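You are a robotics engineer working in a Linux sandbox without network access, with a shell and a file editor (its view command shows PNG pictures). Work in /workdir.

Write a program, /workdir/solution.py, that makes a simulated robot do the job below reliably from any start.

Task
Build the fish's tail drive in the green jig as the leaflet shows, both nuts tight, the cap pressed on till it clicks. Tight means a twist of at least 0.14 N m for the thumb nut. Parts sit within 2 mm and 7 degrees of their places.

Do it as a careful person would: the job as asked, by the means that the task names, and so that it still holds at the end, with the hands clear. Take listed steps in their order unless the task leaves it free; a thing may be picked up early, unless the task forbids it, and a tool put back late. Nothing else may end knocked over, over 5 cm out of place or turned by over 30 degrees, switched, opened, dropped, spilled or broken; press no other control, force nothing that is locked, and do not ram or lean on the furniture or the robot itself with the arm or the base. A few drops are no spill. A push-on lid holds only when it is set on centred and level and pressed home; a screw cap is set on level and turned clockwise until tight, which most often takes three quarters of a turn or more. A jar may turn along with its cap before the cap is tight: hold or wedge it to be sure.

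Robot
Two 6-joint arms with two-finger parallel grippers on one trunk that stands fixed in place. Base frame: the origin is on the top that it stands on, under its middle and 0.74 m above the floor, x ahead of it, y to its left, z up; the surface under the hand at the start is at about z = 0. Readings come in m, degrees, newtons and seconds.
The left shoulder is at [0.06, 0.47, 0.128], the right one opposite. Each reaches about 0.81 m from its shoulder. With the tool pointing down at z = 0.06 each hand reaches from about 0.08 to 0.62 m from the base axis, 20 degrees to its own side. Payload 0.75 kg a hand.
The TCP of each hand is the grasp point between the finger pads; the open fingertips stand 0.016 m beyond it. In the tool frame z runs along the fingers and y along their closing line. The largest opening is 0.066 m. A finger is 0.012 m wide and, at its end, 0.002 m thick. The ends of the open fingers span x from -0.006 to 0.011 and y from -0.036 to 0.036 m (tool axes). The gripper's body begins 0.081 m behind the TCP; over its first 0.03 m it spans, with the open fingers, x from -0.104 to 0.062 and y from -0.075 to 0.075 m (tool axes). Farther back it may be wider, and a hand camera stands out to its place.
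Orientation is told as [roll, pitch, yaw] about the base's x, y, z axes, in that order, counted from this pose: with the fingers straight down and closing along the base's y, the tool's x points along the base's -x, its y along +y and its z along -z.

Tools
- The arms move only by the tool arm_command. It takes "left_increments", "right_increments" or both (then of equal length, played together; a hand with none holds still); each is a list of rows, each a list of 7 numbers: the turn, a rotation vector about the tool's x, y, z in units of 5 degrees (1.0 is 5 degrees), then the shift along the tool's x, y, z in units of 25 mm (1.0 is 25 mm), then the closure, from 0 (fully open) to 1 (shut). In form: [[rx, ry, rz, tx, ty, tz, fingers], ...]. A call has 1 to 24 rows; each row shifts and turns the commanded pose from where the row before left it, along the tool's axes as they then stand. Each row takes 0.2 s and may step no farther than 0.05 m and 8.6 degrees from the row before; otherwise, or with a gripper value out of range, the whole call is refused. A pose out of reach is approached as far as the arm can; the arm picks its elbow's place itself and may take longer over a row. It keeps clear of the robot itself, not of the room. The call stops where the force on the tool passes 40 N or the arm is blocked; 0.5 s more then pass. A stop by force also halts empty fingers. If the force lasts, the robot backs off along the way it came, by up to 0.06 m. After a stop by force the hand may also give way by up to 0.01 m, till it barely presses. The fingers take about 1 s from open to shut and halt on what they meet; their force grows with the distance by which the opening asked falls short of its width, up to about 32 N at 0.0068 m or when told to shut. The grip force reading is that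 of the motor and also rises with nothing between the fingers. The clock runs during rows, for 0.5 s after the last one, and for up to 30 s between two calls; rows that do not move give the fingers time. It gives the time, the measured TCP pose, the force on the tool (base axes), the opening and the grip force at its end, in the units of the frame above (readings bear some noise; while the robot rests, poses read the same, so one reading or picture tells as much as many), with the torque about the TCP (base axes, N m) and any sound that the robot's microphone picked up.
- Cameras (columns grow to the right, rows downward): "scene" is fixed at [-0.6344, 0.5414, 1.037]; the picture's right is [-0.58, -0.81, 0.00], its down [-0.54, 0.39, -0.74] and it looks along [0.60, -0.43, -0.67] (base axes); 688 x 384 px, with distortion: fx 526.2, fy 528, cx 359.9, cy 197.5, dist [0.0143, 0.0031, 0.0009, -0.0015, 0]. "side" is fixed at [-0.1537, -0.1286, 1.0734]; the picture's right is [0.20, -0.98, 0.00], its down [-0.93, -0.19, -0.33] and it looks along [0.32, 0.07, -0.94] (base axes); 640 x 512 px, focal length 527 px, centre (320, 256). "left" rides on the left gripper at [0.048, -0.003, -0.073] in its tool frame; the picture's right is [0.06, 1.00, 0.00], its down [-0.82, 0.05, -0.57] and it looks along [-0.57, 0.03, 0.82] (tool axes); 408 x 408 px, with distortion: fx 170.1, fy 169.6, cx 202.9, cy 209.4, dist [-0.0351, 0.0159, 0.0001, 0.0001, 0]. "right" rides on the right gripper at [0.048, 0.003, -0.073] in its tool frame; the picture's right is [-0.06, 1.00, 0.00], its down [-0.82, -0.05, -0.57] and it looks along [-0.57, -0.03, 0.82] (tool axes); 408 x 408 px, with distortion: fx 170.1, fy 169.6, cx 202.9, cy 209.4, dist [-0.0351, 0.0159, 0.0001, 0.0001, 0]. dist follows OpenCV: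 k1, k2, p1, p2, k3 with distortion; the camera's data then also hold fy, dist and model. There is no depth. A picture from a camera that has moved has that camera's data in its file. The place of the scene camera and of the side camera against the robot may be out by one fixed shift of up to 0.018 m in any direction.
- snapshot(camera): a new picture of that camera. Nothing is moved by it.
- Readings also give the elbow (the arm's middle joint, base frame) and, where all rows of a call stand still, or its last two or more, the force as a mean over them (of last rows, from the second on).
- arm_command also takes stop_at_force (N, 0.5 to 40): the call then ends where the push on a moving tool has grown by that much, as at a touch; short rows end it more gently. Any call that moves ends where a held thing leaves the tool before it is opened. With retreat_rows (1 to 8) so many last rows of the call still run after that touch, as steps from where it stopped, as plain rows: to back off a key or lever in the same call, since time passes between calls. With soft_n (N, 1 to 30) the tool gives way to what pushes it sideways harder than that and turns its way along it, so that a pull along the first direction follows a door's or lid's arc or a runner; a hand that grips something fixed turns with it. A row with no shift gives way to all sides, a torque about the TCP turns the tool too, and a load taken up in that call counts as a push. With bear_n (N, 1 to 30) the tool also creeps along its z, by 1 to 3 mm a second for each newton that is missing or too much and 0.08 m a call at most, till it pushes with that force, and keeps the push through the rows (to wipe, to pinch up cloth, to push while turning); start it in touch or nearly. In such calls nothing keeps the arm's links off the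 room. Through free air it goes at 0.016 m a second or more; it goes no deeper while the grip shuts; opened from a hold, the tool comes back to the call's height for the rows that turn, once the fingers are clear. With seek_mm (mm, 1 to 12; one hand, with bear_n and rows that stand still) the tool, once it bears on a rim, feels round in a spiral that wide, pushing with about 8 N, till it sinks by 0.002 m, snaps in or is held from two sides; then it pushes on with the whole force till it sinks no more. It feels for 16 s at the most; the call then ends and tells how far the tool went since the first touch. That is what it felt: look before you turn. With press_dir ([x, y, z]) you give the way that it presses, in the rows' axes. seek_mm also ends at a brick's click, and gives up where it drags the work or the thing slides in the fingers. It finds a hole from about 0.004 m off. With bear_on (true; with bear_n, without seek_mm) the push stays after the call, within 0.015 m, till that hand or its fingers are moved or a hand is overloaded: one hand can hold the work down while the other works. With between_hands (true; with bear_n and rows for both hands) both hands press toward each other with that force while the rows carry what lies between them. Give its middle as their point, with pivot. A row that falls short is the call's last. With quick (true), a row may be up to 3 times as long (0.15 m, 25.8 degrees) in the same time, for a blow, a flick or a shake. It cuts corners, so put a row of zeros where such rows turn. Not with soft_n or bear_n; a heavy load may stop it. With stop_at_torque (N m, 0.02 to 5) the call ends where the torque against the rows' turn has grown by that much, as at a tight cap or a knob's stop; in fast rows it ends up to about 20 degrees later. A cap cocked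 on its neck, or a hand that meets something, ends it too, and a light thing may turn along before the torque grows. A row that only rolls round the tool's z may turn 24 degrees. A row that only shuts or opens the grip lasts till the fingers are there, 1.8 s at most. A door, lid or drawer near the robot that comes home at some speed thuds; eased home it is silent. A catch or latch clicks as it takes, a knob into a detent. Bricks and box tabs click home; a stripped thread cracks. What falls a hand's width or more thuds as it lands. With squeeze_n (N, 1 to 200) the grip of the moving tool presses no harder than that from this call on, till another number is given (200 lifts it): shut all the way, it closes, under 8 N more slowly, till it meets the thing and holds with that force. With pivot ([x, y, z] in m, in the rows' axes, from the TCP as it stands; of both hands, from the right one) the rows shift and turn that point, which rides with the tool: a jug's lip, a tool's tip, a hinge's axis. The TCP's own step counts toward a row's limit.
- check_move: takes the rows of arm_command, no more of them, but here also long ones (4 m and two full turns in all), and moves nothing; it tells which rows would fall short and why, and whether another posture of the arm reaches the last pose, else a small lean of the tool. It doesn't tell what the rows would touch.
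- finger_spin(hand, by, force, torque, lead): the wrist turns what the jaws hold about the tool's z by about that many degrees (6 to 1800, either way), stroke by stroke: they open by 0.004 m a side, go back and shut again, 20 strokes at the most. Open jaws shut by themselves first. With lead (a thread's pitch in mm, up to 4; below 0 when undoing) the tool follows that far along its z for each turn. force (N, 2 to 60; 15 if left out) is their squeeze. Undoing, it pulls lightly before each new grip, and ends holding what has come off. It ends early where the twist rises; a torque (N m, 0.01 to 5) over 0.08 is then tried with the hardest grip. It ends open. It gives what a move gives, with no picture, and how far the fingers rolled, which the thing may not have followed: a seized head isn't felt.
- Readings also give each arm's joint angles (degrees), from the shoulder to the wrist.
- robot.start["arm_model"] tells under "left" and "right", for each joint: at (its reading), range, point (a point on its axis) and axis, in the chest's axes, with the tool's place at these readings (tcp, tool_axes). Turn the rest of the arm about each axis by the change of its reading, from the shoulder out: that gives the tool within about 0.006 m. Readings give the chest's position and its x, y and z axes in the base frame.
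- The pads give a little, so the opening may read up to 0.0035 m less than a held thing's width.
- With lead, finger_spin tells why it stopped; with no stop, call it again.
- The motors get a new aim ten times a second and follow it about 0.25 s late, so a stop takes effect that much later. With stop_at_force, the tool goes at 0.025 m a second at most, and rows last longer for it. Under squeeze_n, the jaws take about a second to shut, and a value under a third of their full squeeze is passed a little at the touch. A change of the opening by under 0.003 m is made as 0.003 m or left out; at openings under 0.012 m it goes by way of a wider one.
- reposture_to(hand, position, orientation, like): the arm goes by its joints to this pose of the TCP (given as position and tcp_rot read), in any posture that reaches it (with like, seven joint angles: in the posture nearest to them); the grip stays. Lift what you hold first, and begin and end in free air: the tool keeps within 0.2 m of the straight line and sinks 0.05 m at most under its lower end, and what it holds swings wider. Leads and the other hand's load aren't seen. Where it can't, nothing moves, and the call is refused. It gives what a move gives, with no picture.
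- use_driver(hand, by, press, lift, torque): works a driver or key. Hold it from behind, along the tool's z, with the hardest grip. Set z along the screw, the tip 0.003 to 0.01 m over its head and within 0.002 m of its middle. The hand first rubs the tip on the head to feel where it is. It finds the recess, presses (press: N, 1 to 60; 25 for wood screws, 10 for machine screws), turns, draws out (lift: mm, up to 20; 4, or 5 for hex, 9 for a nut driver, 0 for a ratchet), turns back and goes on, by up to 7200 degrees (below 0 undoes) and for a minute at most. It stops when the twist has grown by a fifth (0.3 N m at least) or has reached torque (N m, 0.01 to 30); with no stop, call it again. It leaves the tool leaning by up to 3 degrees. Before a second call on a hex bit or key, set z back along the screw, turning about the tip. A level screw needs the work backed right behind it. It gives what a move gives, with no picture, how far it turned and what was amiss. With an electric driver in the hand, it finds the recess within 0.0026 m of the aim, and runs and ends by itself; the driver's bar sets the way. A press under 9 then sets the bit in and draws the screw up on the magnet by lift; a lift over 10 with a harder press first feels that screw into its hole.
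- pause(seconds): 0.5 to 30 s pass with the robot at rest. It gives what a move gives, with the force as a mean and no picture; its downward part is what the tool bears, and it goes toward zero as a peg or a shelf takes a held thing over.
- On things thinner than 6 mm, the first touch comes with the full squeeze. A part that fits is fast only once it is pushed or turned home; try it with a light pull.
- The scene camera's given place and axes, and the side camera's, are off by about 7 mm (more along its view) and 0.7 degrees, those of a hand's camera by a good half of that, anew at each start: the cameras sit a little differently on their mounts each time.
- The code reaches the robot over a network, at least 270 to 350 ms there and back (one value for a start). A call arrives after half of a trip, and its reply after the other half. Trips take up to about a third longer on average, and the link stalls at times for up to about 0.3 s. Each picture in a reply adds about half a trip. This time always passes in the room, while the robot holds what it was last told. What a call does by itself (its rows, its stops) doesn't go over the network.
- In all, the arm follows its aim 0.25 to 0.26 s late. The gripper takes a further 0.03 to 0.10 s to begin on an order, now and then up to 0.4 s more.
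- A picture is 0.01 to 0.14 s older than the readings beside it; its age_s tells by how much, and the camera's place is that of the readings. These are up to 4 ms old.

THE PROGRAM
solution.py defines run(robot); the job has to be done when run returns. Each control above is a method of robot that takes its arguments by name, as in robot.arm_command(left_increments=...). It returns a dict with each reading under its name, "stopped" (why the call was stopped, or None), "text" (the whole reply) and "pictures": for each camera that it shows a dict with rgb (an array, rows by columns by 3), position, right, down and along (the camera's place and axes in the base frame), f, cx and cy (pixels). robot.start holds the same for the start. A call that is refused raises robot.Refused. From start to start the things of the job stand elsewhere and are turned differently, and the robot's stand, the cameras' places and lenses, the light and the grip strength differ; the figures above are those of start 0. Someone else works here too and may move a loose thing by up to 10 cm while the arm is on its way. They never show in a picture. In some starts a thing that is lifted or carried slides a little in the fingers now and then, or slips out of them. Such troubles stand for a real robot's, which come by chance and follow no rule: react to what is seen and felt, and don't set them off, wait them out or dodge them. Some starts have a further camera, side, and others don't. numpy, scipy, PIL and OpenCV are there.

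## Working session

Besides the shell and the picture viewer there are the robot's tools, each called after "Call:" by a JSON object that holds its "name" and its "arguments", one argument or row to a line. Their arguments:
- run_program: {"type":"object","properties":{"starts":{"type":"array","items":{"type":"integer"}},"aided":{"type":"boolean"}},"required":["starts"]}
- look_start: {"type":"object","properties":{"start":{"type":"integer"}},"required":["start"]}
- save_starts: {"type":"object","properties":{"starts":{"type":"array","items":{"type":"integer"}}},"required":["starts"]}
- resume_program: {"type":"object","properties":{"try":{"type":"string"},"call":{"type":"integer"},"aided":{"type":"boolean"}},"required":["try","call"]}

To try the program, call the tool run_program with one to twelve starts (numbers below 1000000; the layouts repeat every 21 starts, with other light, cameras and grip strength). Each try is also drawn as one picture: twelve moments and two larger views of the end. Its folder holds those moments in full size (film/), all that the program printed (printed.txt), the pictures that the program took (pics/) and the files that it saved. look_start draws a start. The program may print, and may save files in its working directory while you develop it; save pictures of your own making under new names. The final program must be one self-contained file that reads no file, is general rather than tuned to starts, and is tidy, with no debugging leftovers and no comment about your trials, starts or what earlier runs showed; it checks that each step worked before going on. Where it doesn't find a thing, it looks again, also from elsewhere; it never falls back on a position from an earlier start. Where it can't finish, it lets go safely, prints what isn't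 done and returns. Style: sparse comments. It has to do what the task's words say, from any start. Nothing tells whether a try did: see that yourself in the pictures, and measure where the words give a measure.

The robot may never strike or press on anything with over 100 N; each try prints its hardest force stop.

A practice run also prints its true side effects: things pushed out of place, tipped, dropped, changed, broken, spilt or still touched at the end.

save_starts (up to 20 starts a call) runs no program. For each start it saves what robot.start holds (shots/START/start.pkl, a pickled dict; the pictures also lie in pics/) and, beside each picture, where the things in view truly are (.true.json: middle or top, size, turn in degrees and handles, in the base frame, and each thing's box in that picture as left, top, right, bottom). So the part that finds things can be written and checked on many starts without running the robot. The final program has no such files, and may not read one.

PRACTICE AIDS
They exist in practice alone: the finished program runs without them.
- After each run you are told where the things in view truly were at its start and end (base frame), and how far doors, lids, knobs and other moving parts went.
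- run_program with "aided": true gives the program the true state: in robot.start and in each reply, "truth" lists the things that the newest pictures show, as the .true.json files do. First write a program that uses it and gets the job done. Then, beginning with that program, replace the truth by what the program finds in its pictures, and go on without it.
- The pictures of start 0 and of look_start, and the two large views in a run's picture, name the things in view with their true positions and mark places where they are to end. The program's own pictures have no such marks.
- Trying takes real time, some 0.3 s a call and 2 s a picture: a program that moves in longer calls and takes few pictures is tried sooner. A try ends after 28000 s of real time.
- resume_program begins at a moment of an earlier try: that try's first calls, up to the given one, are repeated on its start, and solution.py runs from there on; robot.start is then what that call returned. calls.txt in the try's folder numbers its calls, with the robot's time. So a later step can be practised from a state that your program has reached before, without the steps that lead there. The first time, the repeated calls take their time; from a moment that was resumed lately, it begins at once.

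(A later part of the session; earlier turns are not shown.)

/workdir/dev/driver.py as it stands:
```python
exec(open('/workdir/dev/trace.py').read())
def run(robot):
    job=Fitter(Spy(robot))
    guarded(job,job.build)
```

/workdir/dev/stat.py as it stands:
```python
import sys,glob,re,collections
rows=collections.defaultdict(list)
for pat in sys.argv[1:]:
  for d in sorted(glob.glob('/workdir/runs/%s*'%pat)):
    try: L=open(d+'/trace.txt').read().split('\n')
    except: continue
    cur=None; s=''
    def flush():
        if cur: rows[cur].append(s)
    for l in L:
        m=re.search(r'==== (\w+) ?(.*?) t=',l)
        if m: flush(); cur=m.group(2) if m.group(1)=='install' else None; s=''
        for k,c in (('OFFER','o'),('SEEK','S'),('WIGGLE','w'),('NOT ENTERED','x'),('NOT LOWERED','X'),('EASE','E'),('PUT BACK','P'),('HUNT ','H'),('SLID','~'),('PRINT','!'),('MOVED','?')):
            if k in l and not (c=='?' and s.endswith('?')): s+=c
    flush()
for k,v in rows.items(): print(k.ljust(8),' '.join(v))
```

View /workdir/runs/058_start211/film.png

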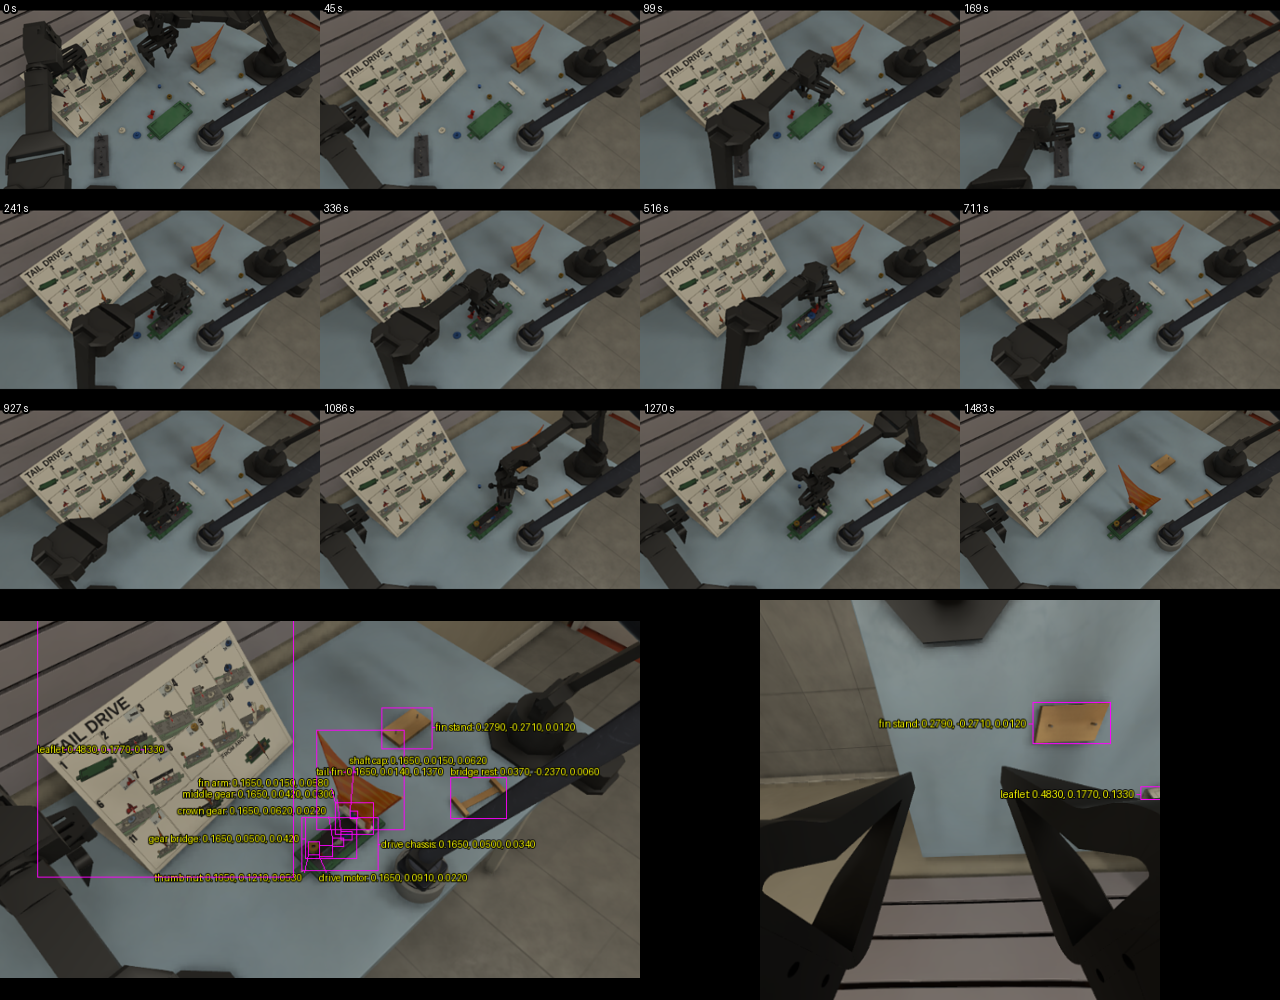

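```bash
cd /workdir; cp dev/driver.py solution.py; cat src/c_parts.py
```

```text
def finger_mesh(side):
    # height, front edge, back edge, inner face, outer face
    levels = [(-84.1, 15.4, -24.6, 10.1, 25.0), (-59.4, 19.4, -18.7, 7.55, 25.0), (-57.2, 24.4, -23.7, 7.3, 25.0),
              (-54.1, 26.7, -25.9, 7.0, 25.6), (-50.6, 27.5, -25.9, 6.63, 25.5), (-47.0, 27.3, -24.7, 6.27, 24.9),
              (-43.5, 23.4, -23.3, 5.9, 24.3), (-38.9, 19.1, -21.5, 5.44, 25.95), (15.8, 8.42, -1.57, -0.18, 1.59)]
    loops = [lift([(front, side * inner), (front, side * outer), (back, side * outer), (back, side * inner)][::side], z)
             for z, front, back, inner, outer in levels]
    m = Mesh('black')
    for i, (lower, upper) in enumerate(zip(loops, loops[1:])):
        for k in range(4):
            m.quad('inner' if k == 3 else f'rim {i}', [lower[k], lower[(k + 1) % 4], upper[(k + 1) % 4], upper[k]])
    m.lid('tip', loops[-1])
    return m.finish()


def jig_mesh():
    m = Mesh('green')
    m.box('plate', -91.6, 91.6, -37.85, 37.85, 0.5, 10)
    for s in (-1, 1):
        m.box(f'wall {s}', s * 80.9, s * 86.65, -32.65, 32.65, 10, 15.4)
        for k in (-1, 1):
            m.box(f'wall {s}', s * 50.3, s * 80.9, k * 26.9, k * 32.65, 10, 15.4)
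        m.box(f'tab {s}', s * 91.6, s * 113.7, -12.1, 12.1, 0.5, 4.6)
    m.paint = 'none'
    for s in (-1, 1):
        m.lathe(f'screw {s}', s * 103.9, 0, [(4.6, 4.6), (4.6, 7.3)])
    return m.finish()


def pin(r, z0, z1):
    return [(r, z0), (r, z1 - 0.7), (r - 0.6, z1)]


def chassis_mesh():
    m = Mesh('grey')
    m.box('plate', -80, 80, -26.05, 26.05, 0, 4)
    for k in (-1, 1):
        m.box(f'rail {k}', -29.5, 29.5, k * 26.05, k * 23.1, 4, 12.3)
        m.lathe(f'post {k}', k * 71.1, 0, [(5.5, 4), (5.5, 28.9)])
        m.lathe('stop', 47.4, k * 8.4, [(1.8, 4), (1.8, 24)], 12)
        m.box('side', -61.1, -55.2, k * 10.8, k * 13.2, 4, 10.5)
        m.box('side', -36.4, -30.5, k * 10.8, k * 13.2, 4, 10.5)
        m.box('front', -30.5, -28.1, k * 4.8, k * 13.2, 4, 11)
    m.box('back', -63.5, -61.1, -13.2, 13.2, 4, 12)
    for x, foot, top in ((-12.5, 4, 15.6), (7.5, 11, 23.6), (34.5, 18.3, 28.6)):
        if foot > 4:
            m.lathe(f'boss {x}', x, 0, [(4.2, 4), (4.2, foot)])
        m.lathe(f'pin {x}', x, 0, pin(2, foot, top), 12)
    m.paint = 'steel'
    for k in (-1, 1):
        m.lathe(f'stud {k}', k * 71.1, 0, pin(2.8, 28.9, 46.9))
    return m.finish()


def motor_mesh():
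    def along(outline, *ends):
        return [np.c_[np.full(len(outline), x), outline[:, 0], outline[:, 1] + 7.5] for x in ends]

    def can(r, half):
        a = np.arcsin(half / r) * np.linspace(-1, 1, 4)
        side = r * np.c_[np.cos(a), np.sin(a)]
        return np.r_[side, -side]

    m = Mesh('red')
    m.loft('end', along(can(9.75, 7.3), -19.25, -15.3))
    m.paint = 'steel'
    m.loft('can', along(can(9.95, 7.5), -15.3, 9.5))
    m.loft('shaft', along(circle(1, 6), 9.5, 13.5))
    m.paint = 'brass'
    m.loft('pinion', along(circle(3.08, 10), 13.5, 19))
    return m.finish()


def gear_mesh(paint, teeth, pitch, top):
    m = Mesh(paint)
    outline = toothed(pitch - 1.05, pitch + 1, teeth)
    roots = np.stack([outline[0::4], outline[3::4]], 1).reshape(-1, 2)
    m.band('teeth', lift(outline, 0), lift(outline, 4.1))
    for k in range(0, len(outline), 4):
        m.quad('wheel', lift(outline[k:k + 4], 4.1))
    m.band('wheel', lift(roots, 4.1), lift(shrunk(roots, 4), 4.1))
    m.lid('wheel', lift(circle(pitch - 1, 16), 0)[::-1])
    m.ring('pinion', circle(5.25, 16), circle(2.15, 16), 4.1, top)
    return m.finish()


def sector_mesh():
    m = Mesh('red')
    outline, apex = -toothed(21.05, 22.9, 360 / 8.15, -4, 9), (5.7, 0)
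    loop = np.r_[outline, [apex]]
    m.band('teeth', lift(loop, 0), lift(loop, 3.8))
    for k in range(0, len(outline), 4):
        m.quad('sector', lift(outline[k:k + 4], 3.8))
        m.quad('sector', lift([apex, outline[k], outline[k + 3], outline[min(k + 4, len(outline) - 1)]], 3.8))
    m.lathe('hub', 0, 0, [(6.33, 0), (6.33, 17.8)])
    m.box('tail', 0, 16.8, -2.9, 2.9, 0, 3.75)
    m.box('square', -3.97, 3.97, -3.97, 3.97, 17.8, 24.5)
    m.lathe('peg', 0, 0, pin(2.35, 24.5, 33.7), 12)
    return m.finish()


def bridge_mesh():
    m = Mesh('grey')
    m.pierced('bar', 159.8, 23.95, 5.8, [(-71.1, circle(3.3, 16)), (34.5, circle(7.05, 16)), (71.1, circle(3.3, 16))])
    return m.finish()


def rest_mesh():
    m = Mesh('wood')
    for k in (-1, 1):
        m.box(f'foot {k}', k * 57.3, k * 47.7, -24.8, 24.8, 0, 12)
    m.box('spine', -47.7, 47.7, -8, 8, 0, 11)
    return m.finish()


def nut_mesh():
    m = Mesh('brass')
    m.lathe('collar', 0, 0, [(8.4, 0), (8.4, 4.3)])
    m.band('knurl', lift(circle(10.55, 24), 4.3), lift(circle(10.55, 24), 15.8), True)
    m.band('top', lift(circle(10.55, 24), 15.8), lift(circle(4.1, 24), 15.8))
    m.paint = 'none'
    m.band('sink', lift(circle(4.1, 24), 15.8), lift(circle(3.25, 24), 14.9), True)
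    m.band('bore', lift(circle(3.25, 24), 14.9), lift(circle(3.25, 24), 0), True)
    return m.finish()


def arm_mesh():
    m = Mesh('white')
    m.pierced('bar', 90, 16.3, 8.5, [(0, 4.05 * np.array([(1, 1), (-1, 1), (-1, -1), (1, -1.0)]))])
    for k in (-1, 1):
        m.lathe(f'peg {k}', k * 37, 0, pin(2.15, 8.5, 22.5), 12)
    return m.finish()


def cap_mesh():
    m = Mesh('blue')
    m.lathe('cap', 0, 0, [(7, 0), (7, 11.3), (5.5, 12.6)], 24)
    return m.finish()


def stand_mesh():
    m = Mesh('wood')
    m.box('block', -54.8, 54.8, -29.8, 29.8, 0, 12)
    m.paint = 'none'
    for k in (-1, 1):
        m.lathe('pin', k * 37, 0, [(1.8, 12), (1.8, 24)], 8)
    return m.finish()


def fin_mesh():
    def upright(outline, y):
        return np.array([(x, y, z) for x, z in outline])

    m = Mesh('orange')
    section = [(-5.9, 20), (5.9, 20), (5.9, 29.7), (4.5, 31.1), (-4.5, 31.1), (-5.9, 29.7)]
    m.loft('bar', [np.array([(x, y, z) for y, z in section]) for x in (-43.2, 43.2)])
    foot, tip, knee = (43, 31.1), (99.4, 162.6), (47.4, 142.6)
    half = [(0, 31.1), foot, tip, knee, (0, 133.5)]
    for k in (-1, 1):
        m.lathe(f'socket {k}', k * 37, 0, [(5.5, 0), (5.5, 20)])
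        m.loft(f'rib {k}', [lift(circle(1.45, 4, k * x, 0), z) for x, z in (foot, tip)])
        outline = np.array(half) * [k, 1]
        for side in (-1, 1):
            for piece in ([0, 1, 3, 4], [1, 2, 3, 3]):
                m.quad('sail', upright(outline[piece], -0.15 * side)[::side * k])
        for edge in (outline[2:4], outline[3:5]):
            m.quad('rim', np.r_[upright(edge, 0.15), upright(edge[::-1], -0.15)][::k])
    return m.finish()


def leaflet_mesh():
    m = Mesh('white')
    m.loft('card', [np.array([(x, -96, 0), (x, 96, 0), (x, 1, 265), (x, -1, 265)]) for x in (-210, 210)])
    return m.finish()


def foot_mesh():
    m = Mesh('none')
    m.loft('plate', [lift(circle(0.95 * 113, 8) @ spin(np.pi / 8)[:2, :2], z) for z in (0, 12)])
    m.lathe('column', 0, 0, [(68, 12), (68, 150)], 14)
    return m.finish()


def post_mesh():
    m = Mesh('none')
    m.lathe('post', 0, 0, [(45, 0), (45, 30), (24, 45), (24, 560)], 14)
    return m.finish()


FINGERS = [finger_mesh(1), finger_mesh(-1)]
MESH = dict(jig=jig_mesh(), chassis=chassis_mesh(), motor=motor_mesh(), crown=gear_mesh('white', 28, 13.05, 15.9),
            middle=gear_mesh('blue', 32, 15, 15.1), sector=sector_mesh(), bridge=bridge_mesh(), rest=rest_mesh(),
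            nut=nut_mesh(), arm=arm_mesh(), cap=cap_mesh(), stand=stand_mesh(), fin=fin_mesh(), leaflet=leaflet_mesh(),
            foot=foot_mesh(), post=post_mesh())
```

Call:
{"name": "run_program", "arguments": {
  "starts": [216,217,218,220,221,223,224,228,229,230],
  "aided": true
}}

```text
start 216: the program ran to its end; ended at 395 s after 154 calls; force stops 0; side effects: none; picture: runs/059_start216/film.png
truly, at the start (base frame, m): drive chassis middle [0.279, 0.104, 0.024], turned -50.0 degrees; drive motor middle [0.197, 0.405, 0.008], turned -97.0 degrees; crown gear middle [0.27, 0.239, 0.008], turned 151.0 degrees; middle gear middle [0.1, 0.183, 0.008], turned -54.0 degrees; sector gear middle [0.275, -0.021, 0.017], turned 50.0 degrees; gear bridge middle [0.093, -0.124, 0.015], turned -69.0 degrees; fin arm middle [0.101, -0.297, 0.011], turned 6.0 degrees; tail fin middle [0.21, -0.261, 0.095], turned 7.0 degrees; thumb nut middle [0.018, -0.16, 0.008], turned -25.0 degrees; thumb nut middle [0.058, -0.284, 0.008], turned -6.0 degrees; shaft cap middle [0.267, -0.136, 0.007], turned -153.0 degrees; leaflet middle [0.494, 0.012, 0.133], turned -98.0 degrees; fin stand middle [0.21, -0.261, 0.012], turned -83.0 degrees; bridge rest middle [0.094, -0.126, 0.006], turned -69.0 degrees
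truly, at the end (base frame, m): drive chassis middle [0.165, 0.049, 0.034], turned -90.0 degrees; drive motor middle [0.197, 0.405, 0.008], turned -97.0 degrees; crown gear middle [0.165, 0.062, 0.022], turned 120.0 degrees; middle gear middle [0.1, 0.183, 0.008], turned -54.0 degrees; sector gear middle [0.275, -0.021, 0.017], turned 50.0 degrees; gear bridge middle [0.093, -0.124, 0.015], turned -69.0 degrees; fin arm middle [0.101, -0.297, 0.011], turned 6.0 degrees; tail fin middle [0.21, -0.261, 0.095], turned 7.0 degrees; thumb nut middle [0.018, -0.16, 0.008], turned -25.0 degrees; thumb nut middle [0.058, -0.284, 0.008], turned -6.0 degrees; shaft cap middle [0.267, -0.136, 0.007], turned -153.0 degrees; fin stand middle [0.21, -0.261, 0.012], turned -83.0 degrees
the left arm stopped: left hand out of reach, approached as far as the arm can; trying again
the left arm stopped: left hand out of reach, approached as far as the arm can; trying again
the left arm stopped: left hand out of reach, approached as far as the arm can; trying again
the left arm stopped: left hand out of reach, approached as far as the arm can; trying again
the left arm stopped: left hand out of reach, approached as far as the arm can; trying again
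the left arm stopped: left hand out of reach, approached as far as the arm can; trying again
FAILED at install motor Trouble('it did not work out in six tries')

start 217: the program ran to its end; ended at 1808 s after 829 calls; force stops 0; side effects: none; picture: runs/059_start217/film.png
truly, at the start (base frame, m): drive chassis middle [0.067, 0.201, 0.024], turned 91.0 degrees; drive motor middle [0.162, 0.193, 0.008], turned -61.0 degrees; crown gear middle [0.076, 0.066, 0.008], turned -150.0 degrees; middle gear middle [0.168, 0.317, 0.008], turned 74.0 degrees; sector gear middle [0.148, 0.112, 0.017], turned -108.0 degrees; gear bridge middle [0.026, -0.281, 0.015], turned -92.0 degrees; fin arm middle [0.009, -0.116, 0.011], turned -93.0 degrees; tail fin middle [0.359, -0.245, 0.095], turned 32.0 degrees; thumb nut middle [0.202, -0.334, 0.008], turned -97.0 degrees; thumb nut middle [0.268, -0.046, 0.008], turned 72.0 degrees; shaft cap middle [0.301, -0.381, 0.007], turned -116.0 degrees; fin stand middle [0.359, -0.245, 0.012], turned -58.0 degrees; leaflet middle [0.468, 0.1, 0.133], turned -78.0 degrees; bridge rest middle [0.026, -0.284, 0.006], turned -92.0 degrees
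truly, at the end (base frame, m): drive chassis middle [0.165, -0.05, 0.034], turned -90.0 degrees; drive motor middle [0.165, -0.009, 0.022], turned -90.0 degrees; crown gear middle [0.165, -0.037, 0.022], turned 139.0 degrees; middle gear middle [0.165, -0.057, 0.03], turned 14.0 degrees; sector gear middle [0.165, -0.083, 0.046], turned -91.0 degrees; gear bridge middle [0.165, -0.05, 0.042], turned -91.0 degrees; fin arm middle [0.165, -0.085, 0.058], turned 89.0 degrees; tail fin middle [0.165, -0.084, 0.137], turned -91.0 degrees; thumb nut middle [0.165, 0.021, 0.053], turned -67.0 degrees; thumb nut middle [0.165, -0.121, 0.053], turned 81.0 degrees; shaft cap middle [0.165, -0.085, 0.062], turned -41.0 degrees; fin stand middle [0.359, -0.245, 0.012], turned -57.0 degrees; bridge rest middle [0.026, -0.284, 0.006], turned -92.0 degrees
the motor does not go into its seat; trying again
finished

start 218: the program ran to its end; ended at 1452 s after 677 calls; force stops 0; side effects: none; picture: runs/059_start218/film.png
truly, at the start (base frame, m): drive chassis middle [0.214, -0.387, 0.024], turned -107.0 degrees; drive motor middle [0.295, -0.153, 0.008], turned -59.0 degrees; crown gear middle [0.064, -0.237, 0.008], turned 69.0 degrees; middle gear middle [0.252, -0.217, 0.008], turned 158.0 degrees; sector gear middle [0.119, -0.336, 0.017], turned 146.0 degrees; gear bridge middle [0.263, 0.184, 0.015], turned 60.0 degrees; fin arm middle [0.03, -0.135, 0.011], turned 54.0 degrees; tail fin middle [-0.03, 0.267, 0.095], turned 167.0 degrees; thumb nut middle [0.074, 0.086, 0.008], turned -179.0 degrees; thumb nut middle [-0.046, 0.14, 0.008], turned 26.0 degrees; shaft cap middle [0.023, 0.122, 0.007], turned -164.0 degrees; bridge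 rest middle [0.264, 0.186, 0.006], turned 60.0 degrees
truly, at the end (base frame, m): drive chassis middle [0.135, -0.05, 0.034], turned -90.0 degrees; drive motor middle [0.135, -0.008, 0.022], turned -90.0 degrees; crown gear middle [0.135, -0.038, 0.022], turned 57.0 degrees; middle gear middle [0.135, -0.057, 0.03], turned -177.0 degrees; sector gear middle [0.135, -0.082, 0.046], turned -92.0 degrees; gear bridge middle [0.135, -0.05, 0.042], turned -91.0 degrees; fin arm middle [0.134, -0.084, 0.058], turned -91.0 degrees; tail fin middle [-0.029, 0.267, 0.095], turned 168.0 degrees; thumb nut middle [0.134, -0.121, 0.053], turned 169.0 degrees; thumb nut middle [0.135, 0.021, 0.053], turned 94.0 degrees; shaft cap middle [0.135, -0.084, 0.062], turned -77.0 degrees; bridge rest middle [0.264, 0.186, 0.006], turned 60.0 degrees; fin stand middle [-0.03, 0.267, 0.012], turned 77.0 degrees
no hand can take the fin where it lies; trying again
no hand can take the fin where it lies; trying again
no hand can take the fin where it lies; trying again
no hand can take the fin where it lies; trying again
no hand can take the fin where it lies; trying again
no hand can take the fin where it lies; trying again
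FAILED at install fin Trouble('it did not work out in six tries')

start 220: the program ran to its end; ended at 1581 s after 720 calls; force stops 0; side effects: none; picture: runs/059_start220/film.png
truly, at the start (base frame, m): drive chassis middle [0.076, 0.243, 0.024], turned 18.0 degrees; drive motor middle [0.304, -0.04, 0.008], turned -43.0 degrees; crown gear middle [0.184, 0.331, 0.008], turned 154.0 degrees; middle gear middle [0.047, 0.077, 0.008], turned -111.0 degrees; sector gear middle [0.246, -0.099, 0.017], turned 14.0 degrees; gear bridge middle [0.032, -0.215, 0.015], turned -108.0 degrees; fin arm middle [0.152, -0.27, 0.011], turned 31.0 degrees; tail fin middle [0.277, -0.314, 0.095], turned -4.0 degrees; thumb nut middle [0.146, -0.179, 0.008], turned 49.0 degrees; thumb nut middle [0.035, -0.343, 0.008], turned 173.0 degrees; shaft cap middle [0.322, -0.409, 0.007], turned 113.0 degrees; leaflet middle [0.51, -0.066, 0.133], turned -96.0 degrees; fin stand middle [0.277, -0.314, 0.012], turned -94.0 degrees; bridge rest middle [0.031, -0.217, 0.006], turned -108.0 degrees
truly, at the end (base frame, m): drive chassis middle [0.165, 0.0, 0.034], turned -90.0 degrees; drive motor middle [0.166, 0.042, 0.022], turned -90.0 degrees; crown gear middle [0.165, 0.013, 0.022], turned 119.0 degrees; middle gear middle [0.165, -0.008, 0.03], turned 152.0 degrees; sector gear middle [0.165, -0.032, 0.046], turned -90.0 degrees; gear bridge middle [0.165, 0.0, 0.042], turned -91.0 degrees; fin arm middle [0.165, -0.035, 0.058], turned -90.0 degrees; tail fin middle [0.166, -0.035, 0.137], turned -90.0 degrees; thumb nut middle [0.166, 0.071, 0.053], turned 49.0 degrees; thumb nut middle [0.165, -0.071, 0.053], turned 166.0 degrees; shaft cap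 middle [0.165, -0.035, 0.062], turned -112.0 degrees; fin stand middle [0.278, -0.314, 0.012], turned -94.0 degrees; bridge rest middle [0.031, -0.217, 0.006], turned -108.0 degrees
finished

start 221: the simulator could not run this start; take another

start 223: the program ran to its end; ended at 1644 s after 723 calls; force stops 0; side effects: none; picture: runs/059_start223/film.png
truly, at the start (base frame, m): drive chassis middle [0.226, 0.297, 0.024], turned -105.0 degrees; drive motor middle [0.088, 0.126, 0.008], turned 177.0 degrees; crown gear middle [0.183, 0.138, 0.008], turned 172.0 degrees; middle gear middle [0.244, 0.064, 0.008], turned -118.0 degrees; sector gear middle [0.259, -0.09, 0.017], turned -17.0 degrees; gear bridge middle [0.026, -0.171, 0.015], turned -82.0 degrees; fin arm middle [0.166, -0.327, 0.011], turned -14.0 degrees; tail fin middle [0.256, -0.372, 0.095], turned 0.0 degrees; thumb nut middle [0.098, -0.304, 0.008], turned 68.0 degrees; thumb nut middle [0.244, -0.184, 0.008], turned -166.0 degrees; shaft cap middle [0.304, -0.218, 0.007], turned 158.0 degrees; leaflet middle [0.475, 0.055, 0.133], turned -101.0 degrees; fin stand middle [0.256, -0.372, 0.012], turned -90.0 degrees; bridge rest middle [0.027, -0.174, 0.006], turned -82.0 degrees
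truly, at the end (base frame, m): drive chassis middle [0.166, -0.049, 0.034], turned -90.0 degrees; drive motor middle [0.166, -0.009, 0.022], turned -90.0 degrees; crown gear middle [0.166, -0.037, 0.022], turned 160.0 degrees; middle gear middle [0.181, -0.056, 0.026], turned -94.0 degrees; sector gear middle [0.165, -0.082, 0.046], turned -80.0 degrees; gear bridge middle [0.165, -0.05, 0.042], turned -90.0 degrees; fin arm middle [0.166, -0.083, 0.058], turned -80.0 degrees; tail fin middle [0.166, -0.083, 0.137], turned -80.0 degrees; thumb nut middle [0.166, -0.12, 0.053], turned 62.0 degrees; thumb nut middle [0.166, 0.022, 0.053], turned -153.0 degrees; shaft cap middle [0.166, -0.084, 0.062], turned -143.0 degrees; fin stand middle [0.259, -0.373, 0.012], turned -89.0 degrees
finished

start 224: the program ran to its end; ended at 1581 s after 718 calls; force stops 0; side effects: none; picture: runs/059_start224/film.png
truly, at the start (base frame, m): drive chassis middle [0.182, 0.199, 0.024], turned 50.0 degrees; drive motor middle [0.255, 0.342, 0.008], turned 86.0 degrees; crown gear middle [0.303, -0.045, 0.008], turned -80.0 degrees; middle gear middle [0.359, 0.174, 0.008], turned -154.0 degrees; sector gear middle [0.029, 0.14, 0.017], turned -99.0 degrees; gear bridge middle [0.117, -0.276, 0.015], turned -123.0 degrees; fin arm middle [0.265, -0.175, 0.011], turned -154.0 degrees; tail fin middle [0.282, -0.386, 0.095], turned 21.0 degrees; thumb nut middle [0.063, 0.074, 0.008], turned 82.0 degrees; thumb nut middle [-0.019, -0.309, 0.008], turned -3.0 degrees; shaft cap middle [0.005, -0.191, 0.007], turned 64.0 degrees; leaflet middle [0.496, -0.016, 0.133], turned -92.0 degrees; bridge rest middle [0.115, -0.279, 0.006], turned -123.0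 degrees; fin stand middle [0.282, -0.386, 0.012], turned -69.0 degrees
truly, at the end (base frame, m): drive chassis middle [0.165, -0.05, 0.034], turned -90.0 degrees; drive motor middle [0.166, -0.01, 0.022], turned -90.0 degrees; crown gear middle [0.165, -0.038, 0.022], turned -67.0 degrees; middle gear middle [0.165, -0.058, 0.03], turned 59.0 degrees; sector gear middle [0.165, -0.083, 0.046], turned -91.0 degrees; gear bridge middle [0.165, -0.05, 0.042], turned -91.0 degrees; fin arm middle [0.165, -0.085, 0.058], turned 89.0 degrees; tail fin middle [0.165, -0.085, 0.137], turned -91.0 degrees; thumb nut middle [0.166, 0.021, 0.053], turned -23.0 degrees; thumb nut middle [0.165, -0.121, 0.053], turned -51.0 degrees; shaft cap middle [0.165, -0.085, 0.062], turned 30.0 degrees; fin stand middle [0.282, -0.386, 0.012], turned -69.0 degrees; bridge rest middle [0.115, -0.279, 0.006], turned -123.0 degrees
finished

start 228: the program ran to its end; ended at 589 s after 233 calls; force stops 0; side effects: none; picture: runs/059_start228/film.png
truly, at the start (base frame, m): drive chassis middle [0.244, 0.276, 0.024], turned -136.0 degrees; drive motor middle [0.076, 0.261, 0.008], turned -25.0 degrees; crown gear middle [0.014, 0.107, 0.008], turned 166.0 degrees; middle gear middle [0.063, 0.11, 0.008], turned -51.0 degrees; sector gear middle [0.31, -0.012, 0.017], turned 32.0 degrees; gear bridge middle [0.072, -0.175, 0.015], turned -82.0 degrees; fin arm middle [0.167, -0.21, 0.011], turned 178.0 degrees; tail fin middle [0.291, -0.318, 0.095], turned -32.0 degrees; thumb nut middle [0.245, -0.016, 0.008], turned 18.0 degrees; thumb nut middle [0.316, 0.111, 0.008], turned -151.0 degrees; shaft cap middle [0.139, -0.287, 0.007], turned 2.0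 degrees; fin stand middle [0.291, -0.318, 0.012], turned -122.0 degrees; leaflet middle [0.501, -0.042, 0.133], turned -88.0 degrees; bridge rest middle [0.072, -0.177, 0.006], turned -82.0 degrees
truly, at the end (base frame, m): drive chassis middle [0.165, -0.001, 0.034], turned -90.0 degrees; drive motor middle [0.165, 0.041, 0.022], turned -90.0 degrees; crown gear middle [0.166, 0.012, 0.022], turned -122.0 degrees; middle gear middle [0.166, -0.008, 0.03], turned -48.0 degrees; sector gear middle [0.166, -0.033, 0.046], turned -90.0 degrees; gear bridge middle [0.072, -0.175, 0.015], turned -82.0 degrees; fin arm middle [0.167, -0.21, 0.011], turned 178.0 degrees; tail fin middle [0.291, -0.318, 0.095], turned -32.0 degrees; thumb nut middle [0.245, -0.016, 0.008], turned 18.0 degrees; thumb nut middle [0.316, 0.111, 0.008], turned -151.0 degrees; shaft cap middle [0.139, -0.287, 0.007], turned 2.0 degrees; fin stand middle [0.291, -0.318, 0.012], turned -122.0 degrees; bridge rest middle [0.072, -0.177, 0.006], turned -82.0 degrees
the left arm stopped: left hand out of reach, approached as far as the arm can; trying again
no hand can take the bridge where it lies; trying again
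no hand can take the bridge where it lies; trying again
no hand can take the bridge where it lies; trying again
no hand can take the bridge where it lies; trying again
no hand can take the bridge where it lies; trying again
no hand can take the bridge where it lies; trying again
FAILED at install bridge Trouble('it did not work out in six tries')

start 229: the program ran to its end; ended at 609 s after 242 calls; force stops 0; side effects: none; picture: runs/059_start229/film.png
truly, at the start (base frame, m): drive chassis middle [0.099, 0.176, 0.024], turned 35.0 degrees; drive motor middle [0.31, 0.038, 0.008], turned -53.0 degrees; crown gear middle [0.252, -0.062, 0.008], turned 164.0 degrees; middle gear middle [0.244, 0.24, 0.008], turned 47.0 degrees; sector gear middle [0.25, 0.005, 0.017], turned 89.0 degrees; gear bridge middle [0.05, -0.183, 0.015], turned -92.0 degrees; fin arm middle [0.129, -0.289, 0.011], turned -119.0 degrees; tail fin middle [0.282, -0.356, 0.095], turned 6.0 degrees; thumb nut middle [0.349, -0.125, 0.008], turned -169.0 degrees; thumb nut middle [0.387, -0.21, 0.008], turned 112.0 degrees; shaft cap middle [0.444, -0.234, 0.007], turned -110.0 degrees; leaflet middle [0.467, 0.123, 0.133], turned -97.0 degrees; fin stand middle [0.282, -0.356, 0.012], turned -84.0 degrees; bridge rest middle [0.05, -0.186, 0.006], turned -92.0 degrees
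truly, at the end (base frame, m): drive chassis middle [0.165, -0.049, 0.034], turned -90.0 degrees; drive motor middle [0.164, -0.009, 0.022], turned -90.0 degrees; crown gear middle [0.165, -0.037, 0.022], turned 163.0 degrees; middle gear middle [0.165, -0.057, 0.03], turned 8.0 degrees; sector gear middle [0.165, -0.082, 0.046], turned -90.0 degrees; gear bridge middle [0.05, -0.183, 0.015], turned -92.0 degrees; fin arm middle [0.129, -0.289, 0.011], turned -119.0 degrees; tail fin middle [0.282, -0.356, 0.095], turned 6.0 degrees; thumb nut middle [0.349, -0.125, 0.008], turned -169.0 degrees; thumb nut middle [0.387, -0.21, 0.008], turned 112.0 degrees; shaft cap middle [0.444, -0.234, 0.007], turned -110.0 degrees; fin stand middle [0.282, -0.356, 0.012], turned -84.0 degrees; leaflet middle [0.467, 0.123, 0.133], turned -97.0 degrees; bridge rest middle [0.05, -0.186, 0.006], turned -92.0 degrees
no hand can take the bridge where it lies; trying again
no hand can take the bridge where it lies; trying again
no hand can take the bridge where it lies; trying again
no hand can take the bridge where it lies; trying again
no hand can take the bridge where it lies; trying again
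no hand can take the bridge where it lies; trying again
FAILED at install bridge Trouble('it did not work out in six tries')

start 230: the program ran to its end; ended at 1485 s after 694 calls; force stops 0; side effects: none; picture: runs/059_start230/film.png
truly, at the start (base frame, m): drive chassis middle [0.256, 0.122, 0.024], turned 94.0 degrees; drive motor middle [0.073, 0.183, 0.008], turned 22.0 degrees; crown gear middle [0.077, 0.274, 0.008], turned -51.0 degrees; middle gear middle [0.012, 0.1, 0.008], turned -54.0 degrees; sector gear middle [0.294, -0.013, 0.017], turned -80.0 degrees; gear bridge middle [0.014, -0.192, 0.015], turned -69.0 degrees; fin arm middle [0.224, -0.152, 0.011], turned 22.0 degrees; tail fin middle [0.305, -0.182, 0.095], turned -11.0 degrees; thumb nut middle [0.088, 0.016, 0.008], turned 76.0 degrees; thumb nut middle [0.108, -0.345, 0.008], turned 129.0 degrees; shaft cap middle [0.167, -0.106, 0.007], turned 68.0 degrees; leaflet middle [0.472, 0.005, 0.133], turned -91.0 degrees; fin stand middle [0.305, -0.182, 0.012], turned -101.0 degrees; bridge rest middle [0.015, -0.194, 0.006], turned -69.0 degrees
truly, at the end (base frame, m): drive chassis middle [0.165, 0.05, 0.034], turned -90.0 degrees; drive motor middle [0.166, 0.091, 0.022], turned -90.0 degrees; crown gear middle [0.165, 0.063, 0.022], turned -56.0 degrees; middle gear middle [0.165, 0.043, 0.03], turned 17.0 degrees; sector gear middle [0.165, 0.018, 0.046], turned -89.0 degrees; gear bridge middle [0.165, 0.051, 0.042], turned -91.0 degrees; fin arm middle [0.165, 0.015, 0.058], turned -89.0 degrees; tail fin middle [0.165, 0.015, 0.137], turned -89.0 degrees; thumb nut middle [0.166, 0.121, 0.053], turned 18.0 degrees; thumb nut middle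 [0.165, -0.021, 0.053], turned 144.0 degrees; shaft cap middle [0.165, 0.016, 0.062], turned 61.0 degrees; fin stand middle [0.305, -0.184, 0.012], turned -101.0 degrees; bridge rest middle [0.015, -0.194, 0.006], turned -69.0 degrees
finished
```

```bash
cd /workdir; python dev/stat.py 059; grep -n "install motor" -A22 runs/059_start216/trace.txt | head -50 | cut -c1-200; cat src/f_chain.py
```

```text
chassis  o o o o o~ owxoww o o o
crown    o o o o o o ! o o o
motor    ! ! ! ! ! ! owxowxowxowxowxowxowxowxowxP! owxowxowxow o ?Howxowxowxo o o o o o
middle   o o o oSww?w?X o o o o
sector   o o o Ho oSw~wwXo Ho o oSwwwXo
bridge   owww ow o oww ow ! ! ! ! ! ! ! ! ! ! ! ! ow
nut 1    o ?o o o o o
nut 2    o o? o o o o
arm      o o o owxowxowxo o ow
cap      o oxo o o o o
fin      o ! ! ! ! ! ! ow ow o o~
34:[116] ==== install motor t=313 cpu 55 mem 371
35-[116] plan motor cost 1.9 left yaw 0 lean 16
36-[120] PRINT the left arm stopped: left hand out of reach, approached as far as the arm can; trying again
37:[122] ==== install motor t=327 cpu 56 mem 371
38-[122] plan motor cost 2.1 left yaw 0 lean 8
39-[125] PRINT the left arm stopped: left hand out of reach, approached as far as the arm can; trying again
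40:[127] ==== install motor t=337 cpu 56 mem 371
41-[127] plan motor cost 2.2 left yaw 0 lean 24
42-[130] PRINT the left arm stopped: left hand out of reach, approached as far as the arm can; trying again
43:[132] ==== install motor t=347 cpu 56 mem 371
44-[132] plan motor cost 2.9 left yaw 0 lean 16
45-[135] PRINT the left arm stopped: left hand out of reach, approached as far as the arm can; trying again
46:[137] ==== install motor t=356 cpu 56 mem 371
47-[137] plan motor cost 3.1 left yaw 0 lean 8
48-[140] PRINT the left arm stopped: left hand out of reach, approached as far as the arm can; trying again
49:[142] ==== install motor t=368 cpu 59 mem 371
50-[142] plan motor cost 3.2 left yaw 0 lean 32
51-[146]  loose motor pic 35 share 0.64 moved [ 0.2  0.3  0.1  0.   0.  -2.5] [197.7 402.4   0.1] yaw -98.5 tilt 0.0 TRUTH [197. 405.] yaw -97 tilt 0 z [ 0. 15.]
52-[147]   NO REACH
53-[147] plan motor cost 3.3 left yaw 0 lean 24
54-[151] PRINT the left arm stopped: left hand out of reach, approached as far as the arm can; trying again
55-[151] END Traceback (most recent call last):
56-  File "<string>", line 85, in guarded
57-  File "/workdir/src/o_fasten.py", line 159, in build
58-    self.persist(self.install, name)
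59-    ~~~~~~~~~~~~^^^^^^^^^^^^^^^^^^^^
60-  File "/workdir/src/n_build.py", line 233, in persist
61-    raise Trouble('it did not work out in six tries')
62-<run_path>.Trouble: it did not work out in six tries
63-


# ---------------------------------------------------------------- kinematics

JOINTS = [0, 1, 3, 4, 5, 6]


def pointing_down(position, yaw):
    return pose(spin(yaw) @ DOWN, position)


def heading(T):
    return yaw_of(T[:3, :3] @ DOWN)


class Chain:
    def __init__(self, model, chest):
        self.rest = np.array(model['at'])[JOINTS] * DEG
        self.limits = np.array(model['range'])[JOINTS].T * DEG
        self.points = np.array(model['point'])[JOINTS] + [0, 0, chest[2]]
        self.axes = np.array(model['axis'])[JOINTS]
        self.axes /= np.linalg.norm(self.axes, axis=1)[:, None]
        u, _, vt = np.linalg.svd(np.array(model['tool_axes']).T)
        self.end = pose(u @ vt, np.add(model['tcp'], [0, 0, chest[2]]))
        self.base, self.clockwise = self.points[1], np.sign(self.axes[5] @ self.end[:3, 2])
        self.span = norm(self.points[2] - self.base) + norm(self.points[4] - self.points[2])

    def links(self, q):
        """The tool's pose, and the direction and a point of each joint's axis."""
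        R, t, axes, points = np.eye(3), np.zeros(3), [], []
        for axis, point, angle in zip(self.axes, self.points, q - self.rest):
            axes.append(R @ axis)
            points.append(R @ point + t)
            R = R @ turn(axis * angle)
            t = points[-1] - R @ point
        return pose(R, t) @ self.end, np.array(axes), np.array(points)

    def tool(self, q):
        return self.links(q)[0]

    def torques(self, q):
        """Gravity's torque on each joint."""
        T, axes, points = self.links(q)
        masses = [(1, 0.8, 0.3 * points[1] + 0.7 * points[2]), (2, 0.35, 0.5 * (points[2] + points[3])),
                  (3, 0.4, 0.5 * (points[3] + points[4])), (4, 0.8, 0.6 * points[4] + 0.4 * T[:3, 3])]
        levers = np.array([sum((m * (c - points[j]) for link, m, c in masses if link >= j), np.zeros(3))
                           for j in range(6)])
        return 9.81 * (axes[:, 1] * levers[:, 0] - axes[:, 0] * levers[:, 1])

    def refine(self, goal, q):
        q = np.array(q, float)
        for _ in range(30):
            T, axes, points = self.links(q)
            error = np.r_[goal[:3, 3] - T[:3, 3], cv2.Rodrigues(goal[:3, :3] @ T[:3, :3].T)[0].ravel()]
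            if norm(error) < 2e-5:
                return q
            J = np.vstack([np.cross(axes, T[:3, 3] - points).T, axes.T])
            step = np.linalg.solve(J.T @ J + 1e-7 * np.eye(6), J.T @ error)
            q += step * min(1, 0.5 / np.abs(step).max())
        return None

    def wrist(self, T):
        """Where the wrist is, from the shoulder, for a pose of the tool."""
        return T[:3, 3] - norm(self.end[:3, 3] - self.points[4]) * T[:3, 2] - self.base

    def solve(self, goal, margin=3 * DEG):
        """Joint angles for a pose with the elbow up and the wrist bent down, or None."""
        wrist = self.wrist(goal)
        if norm(wrist) > self.span - 0.008:
            return None
        q = np.array([np.arctan2(wrist[1], wrist[0]) * self.axes[0, 2], 0.2, 1.4, 0, 1.54, 0])
        x_axis = self.tool(q)[:3, :3].T @ goal[:3, 0]
        q[5] = np.arctan2(x_axis[1], x_axis[0]) * self.clockwise
        q = self.refine(goal, q)
        if q is None:
            return None
        q[5] = wrap(q[5])
        return q if self.allows(q, margin) and q[4] > 15 * DEG else None

    def allows(self, q, margin=2 * DEG):
        return bool(np.all(q > self.limits[0] + margin) and np.all(q < self.limits[1] - margin))
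```

```bash
cd /workdir; grep -n "install middle" -A48 runs/059_start223/trace.txt | cut -c1-220
```

```text
53:[155] ==== install middle t=420 cpu 68 mem 381
54-[155] plan middle cost 0.6 left yaw 300 lean -8
55-[160]  loose middle pic 43 share 0.81 moved [ 0.6 -0.4 -0.3  0.   0.  -1.9] [248.   63.4  -0.3] yaw -1.9 tilt 0.0 TRUTH [244.  64.] yaw -118 tilt 0 z [ 0. 15.]
56-[164]  loose middle pic 44 share 0.76 moved [ 0.3 -0.1  0.2  0.   0.   0. ] [248.3  63.3  -0.1] yaw -1.9 tilt 0.0 TRUTH [244.  64.] yaw -118 tilt 0 z [ 0. 15.]
57-[168]  held middle pic 45 share 0.75 change [ 0.3 -0.4  0.5 -0.3 -0.1 -0.2  0.9] gap 7.9 TRUTH [244.  65.] yaw -118 tilt 0 z [25. 40.]
58-[171]   OFFER [0. 0.]
59-[172]  works middle pic 46 shares [0.35 0.79 0.7 ] tool [ 0.5 -0.5  0.  -0.4 -0.1  0. ] first [-0.1  0.1 -0.1  0.   0.   0.1  0.1] off [ 0.7 -0.4 20.   0.5 -0.2 75.1]
60-[173]    offset [ 1.6 14.8] xy [0.1 1.6] F [-1.6  7.5 -2.1]
61-[175]    offset [ 0.6 14.1] xy [-0.3  0.6] F [-0.6  4.  -1.5]
62-[176]    offset [ 0.7 10.4] xy [-0.1 -0.7] F [ 1.2 -6.   3.2]
63-[177]    !!  stopped in row 3 (left hand): it sank and bears again, or is held from two sides; the commanded pose is now the measured one
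64-[177]    SEEK stopped in row 3 (left hand): it sank and bears again, or is held from two sides; the comm
65-[177]    offset [0.9 2. ] xy [ 0.  -0.9] F [-0.5  3.5 -0.3]
66-[179]  works middle pic 47 shares [-0.09  0.8   0.6 ] tool [ 0.4 -0.3 -0.2 -0.4 -0.2  0. ] first [-0.3  0.4 -0.1  1.5  0.9 -0.3 -1.3] off [ 0.2 -0.2  2.2  0.5  1.4 74.8]
67-[179]    offset [0.2 2.2] xy [-0.2 -0.2] F [ 0.5 -0.3 -3.6]
68-[179]    WIGGLE
69-[181]  works middle pic 48 shares [0.31 0.79 0.52] tool [ 0.3 -0.1 -0.1 -0.2 -0.2 -0.1] first [-0.1  0.2  0.1  1.1  0.6 -5.2 -0.4] off [-0.2 -0.2  6.5 -0.2  0.3 70. ]
70-[181]    offset [0.3 6.5] xy [-0.2  0.2] F [-0.4  0.4 -0.5]
71-[181]    WIGGLE
72-[182]    ?? MOVED motor [165.  -9.  22.] [166. -10.  28.] tilt 3
73-[182]    ?? MOVED crown [165. -38.  22.] [166. -39.  26.] tilt 3
74-[183]  works middle pic 49 shares [0.28 0.75 0.17] tool [ 0.4 -0.  -0.1 -0.  -0.1 -0. ] first [-0.1  0.2  0.   0.9  0.7  0.6  0.2] off [ 1.7  0.1  9.1  0.1  1.3 75. ]
75-[183]    offset [1.7 9.1] xy [ 0.1 -1.7] F [ 0.7 -3.1  1.8]
76-[183]    WIGGLE
77-[184]    ?? MOVED motor [166. -10.  28.] [166. -10.  22.] tilt 0
78-[184]    ?? MOVED crown [166. -39.  26.] [166. -38.  22.] tilt 0
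79-[185]  works middle pic 50 shares [0.39 0.75 0.61] tool [ 0.5 -0.8 -0.2 -0.  -0.2  0.1] first [-0.   0.1 -0.   0.1  0.2  0.2 -0.1] off [ 3.3  0.8 13.2 -0.3 -1.1 75.8]
80-[185]    offset [ 3.4 13.2] xy [ 0.9 -3.3] F [ 0.6 -5.2 -0.3]
81-[185]    NOT LOWERED
82-[192]  seated middle pic 51 shares [0.28 0.79 0.6 ] tool [ 0.   0.3 -0.4  0.3 -0.1  0.1] off [ 0.1  0.2 17.1 -0.3  0.4 79.5] TRUTH [181. -57.] yaw -91 tilt 107 z [ 7. 45.]
83-[196]  seated middle pic 52 shares [0.48 0.69 0.82] tool [ 0.1 -0.7 -0.1  0.   0.   0.1] off [ 0.   0.  -2.   0.2  0.1 78.6] TRUTH [181. -57.] yaw -91 tilt 107 z [ 7. 45.]
84-[196]  CHECK middle 0.0 TRUTH [181. -57.] yaw -91 tilt 107 z [ 7. 45.]
85-[196] STATE middle call 196 t=526
86-[196] ==== install sector t=526 cpu 91 mem 387
87-[196] plan sector cost 0.6 right yaw 240 lean 0
88-[203]  loose sector pic 53 share 0.31 moved [ 0.9  4.1 -0.5  0.   0.  22.6] [244.1 -77.2  -0.5] yaw 121.6 tilt 0.0 TRUTH [259. -90.] yaw -17 tilt 0 z [ 0. 34.]
89-[203] plan sector cost 0.6 right yaw 240 lean 0
90-[208]  loose sector NOT SEEN pic 54 TRUTH [259. -90.] yaw -17 tilt 0 z [ 0. 34.]
91-[208]  HUNT sector
92-[213]  HUNTED sector [263.6 -90.8   0. ] yaw -18.0 tilt 0.0 TRUTH [259. -90.] yaw -17 tilt 0 z [ 0. 34.]
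93-[213] plan sector cost 0.5 right yaw 120 lean 0
94-[217]  loose sector pic 57 share 0.74 moved [0.3 0.2 0.3 0.  0.  0.7] [263.9 -90.7   0.3] yaw -17.3 tilt 0.0 TRUTH [259. -90.] yaw -17 tilt 0 z [ 0. 34.]
95-[221]  loose sector pic 58 share 0.78 moved [-0.3 -0.   0.1  0.   0.   0.2] [263.7 -90.7   0.4] yaw -17.1 tilt 0.0 TRUTH [259. -90.] yaw -17 tilt 0 z [ 0. 34.]
96-[225]  held sector pic 59 share 0.83 change [ 0.1  0.   0.   0.   0.4  0.4 -0.6] gap 11.9 TRUTH [260. -89.] yaw -16 tilt 0 z [25. 59.]
97-[228]   OFFER [0. 0.]
98-[229]  works sector pic 60 shares [0.65 0.64 0.64] tool [-0.6  1.   0.3 -0.  -0.1 -0.1] first [ 0.   0.   0.1 -0.1 -0.3  0.3  0.2] off [-0.9 -1.1 18.6  0.2 -0.5  0.4]
99-[230]    offset [ 1.2 12.1] xy [0.9 0.8] F [0.9 5.1 0. ]
100-[232]    offset [ 0.9 12.7] xy [-0.4 -0.9] F [-0.6  1.2 -0.6]
101-[234]    offset [ 0.5 13.1] xy [0.4 0.4] F [-0.1 -1.4 -1.1]
```

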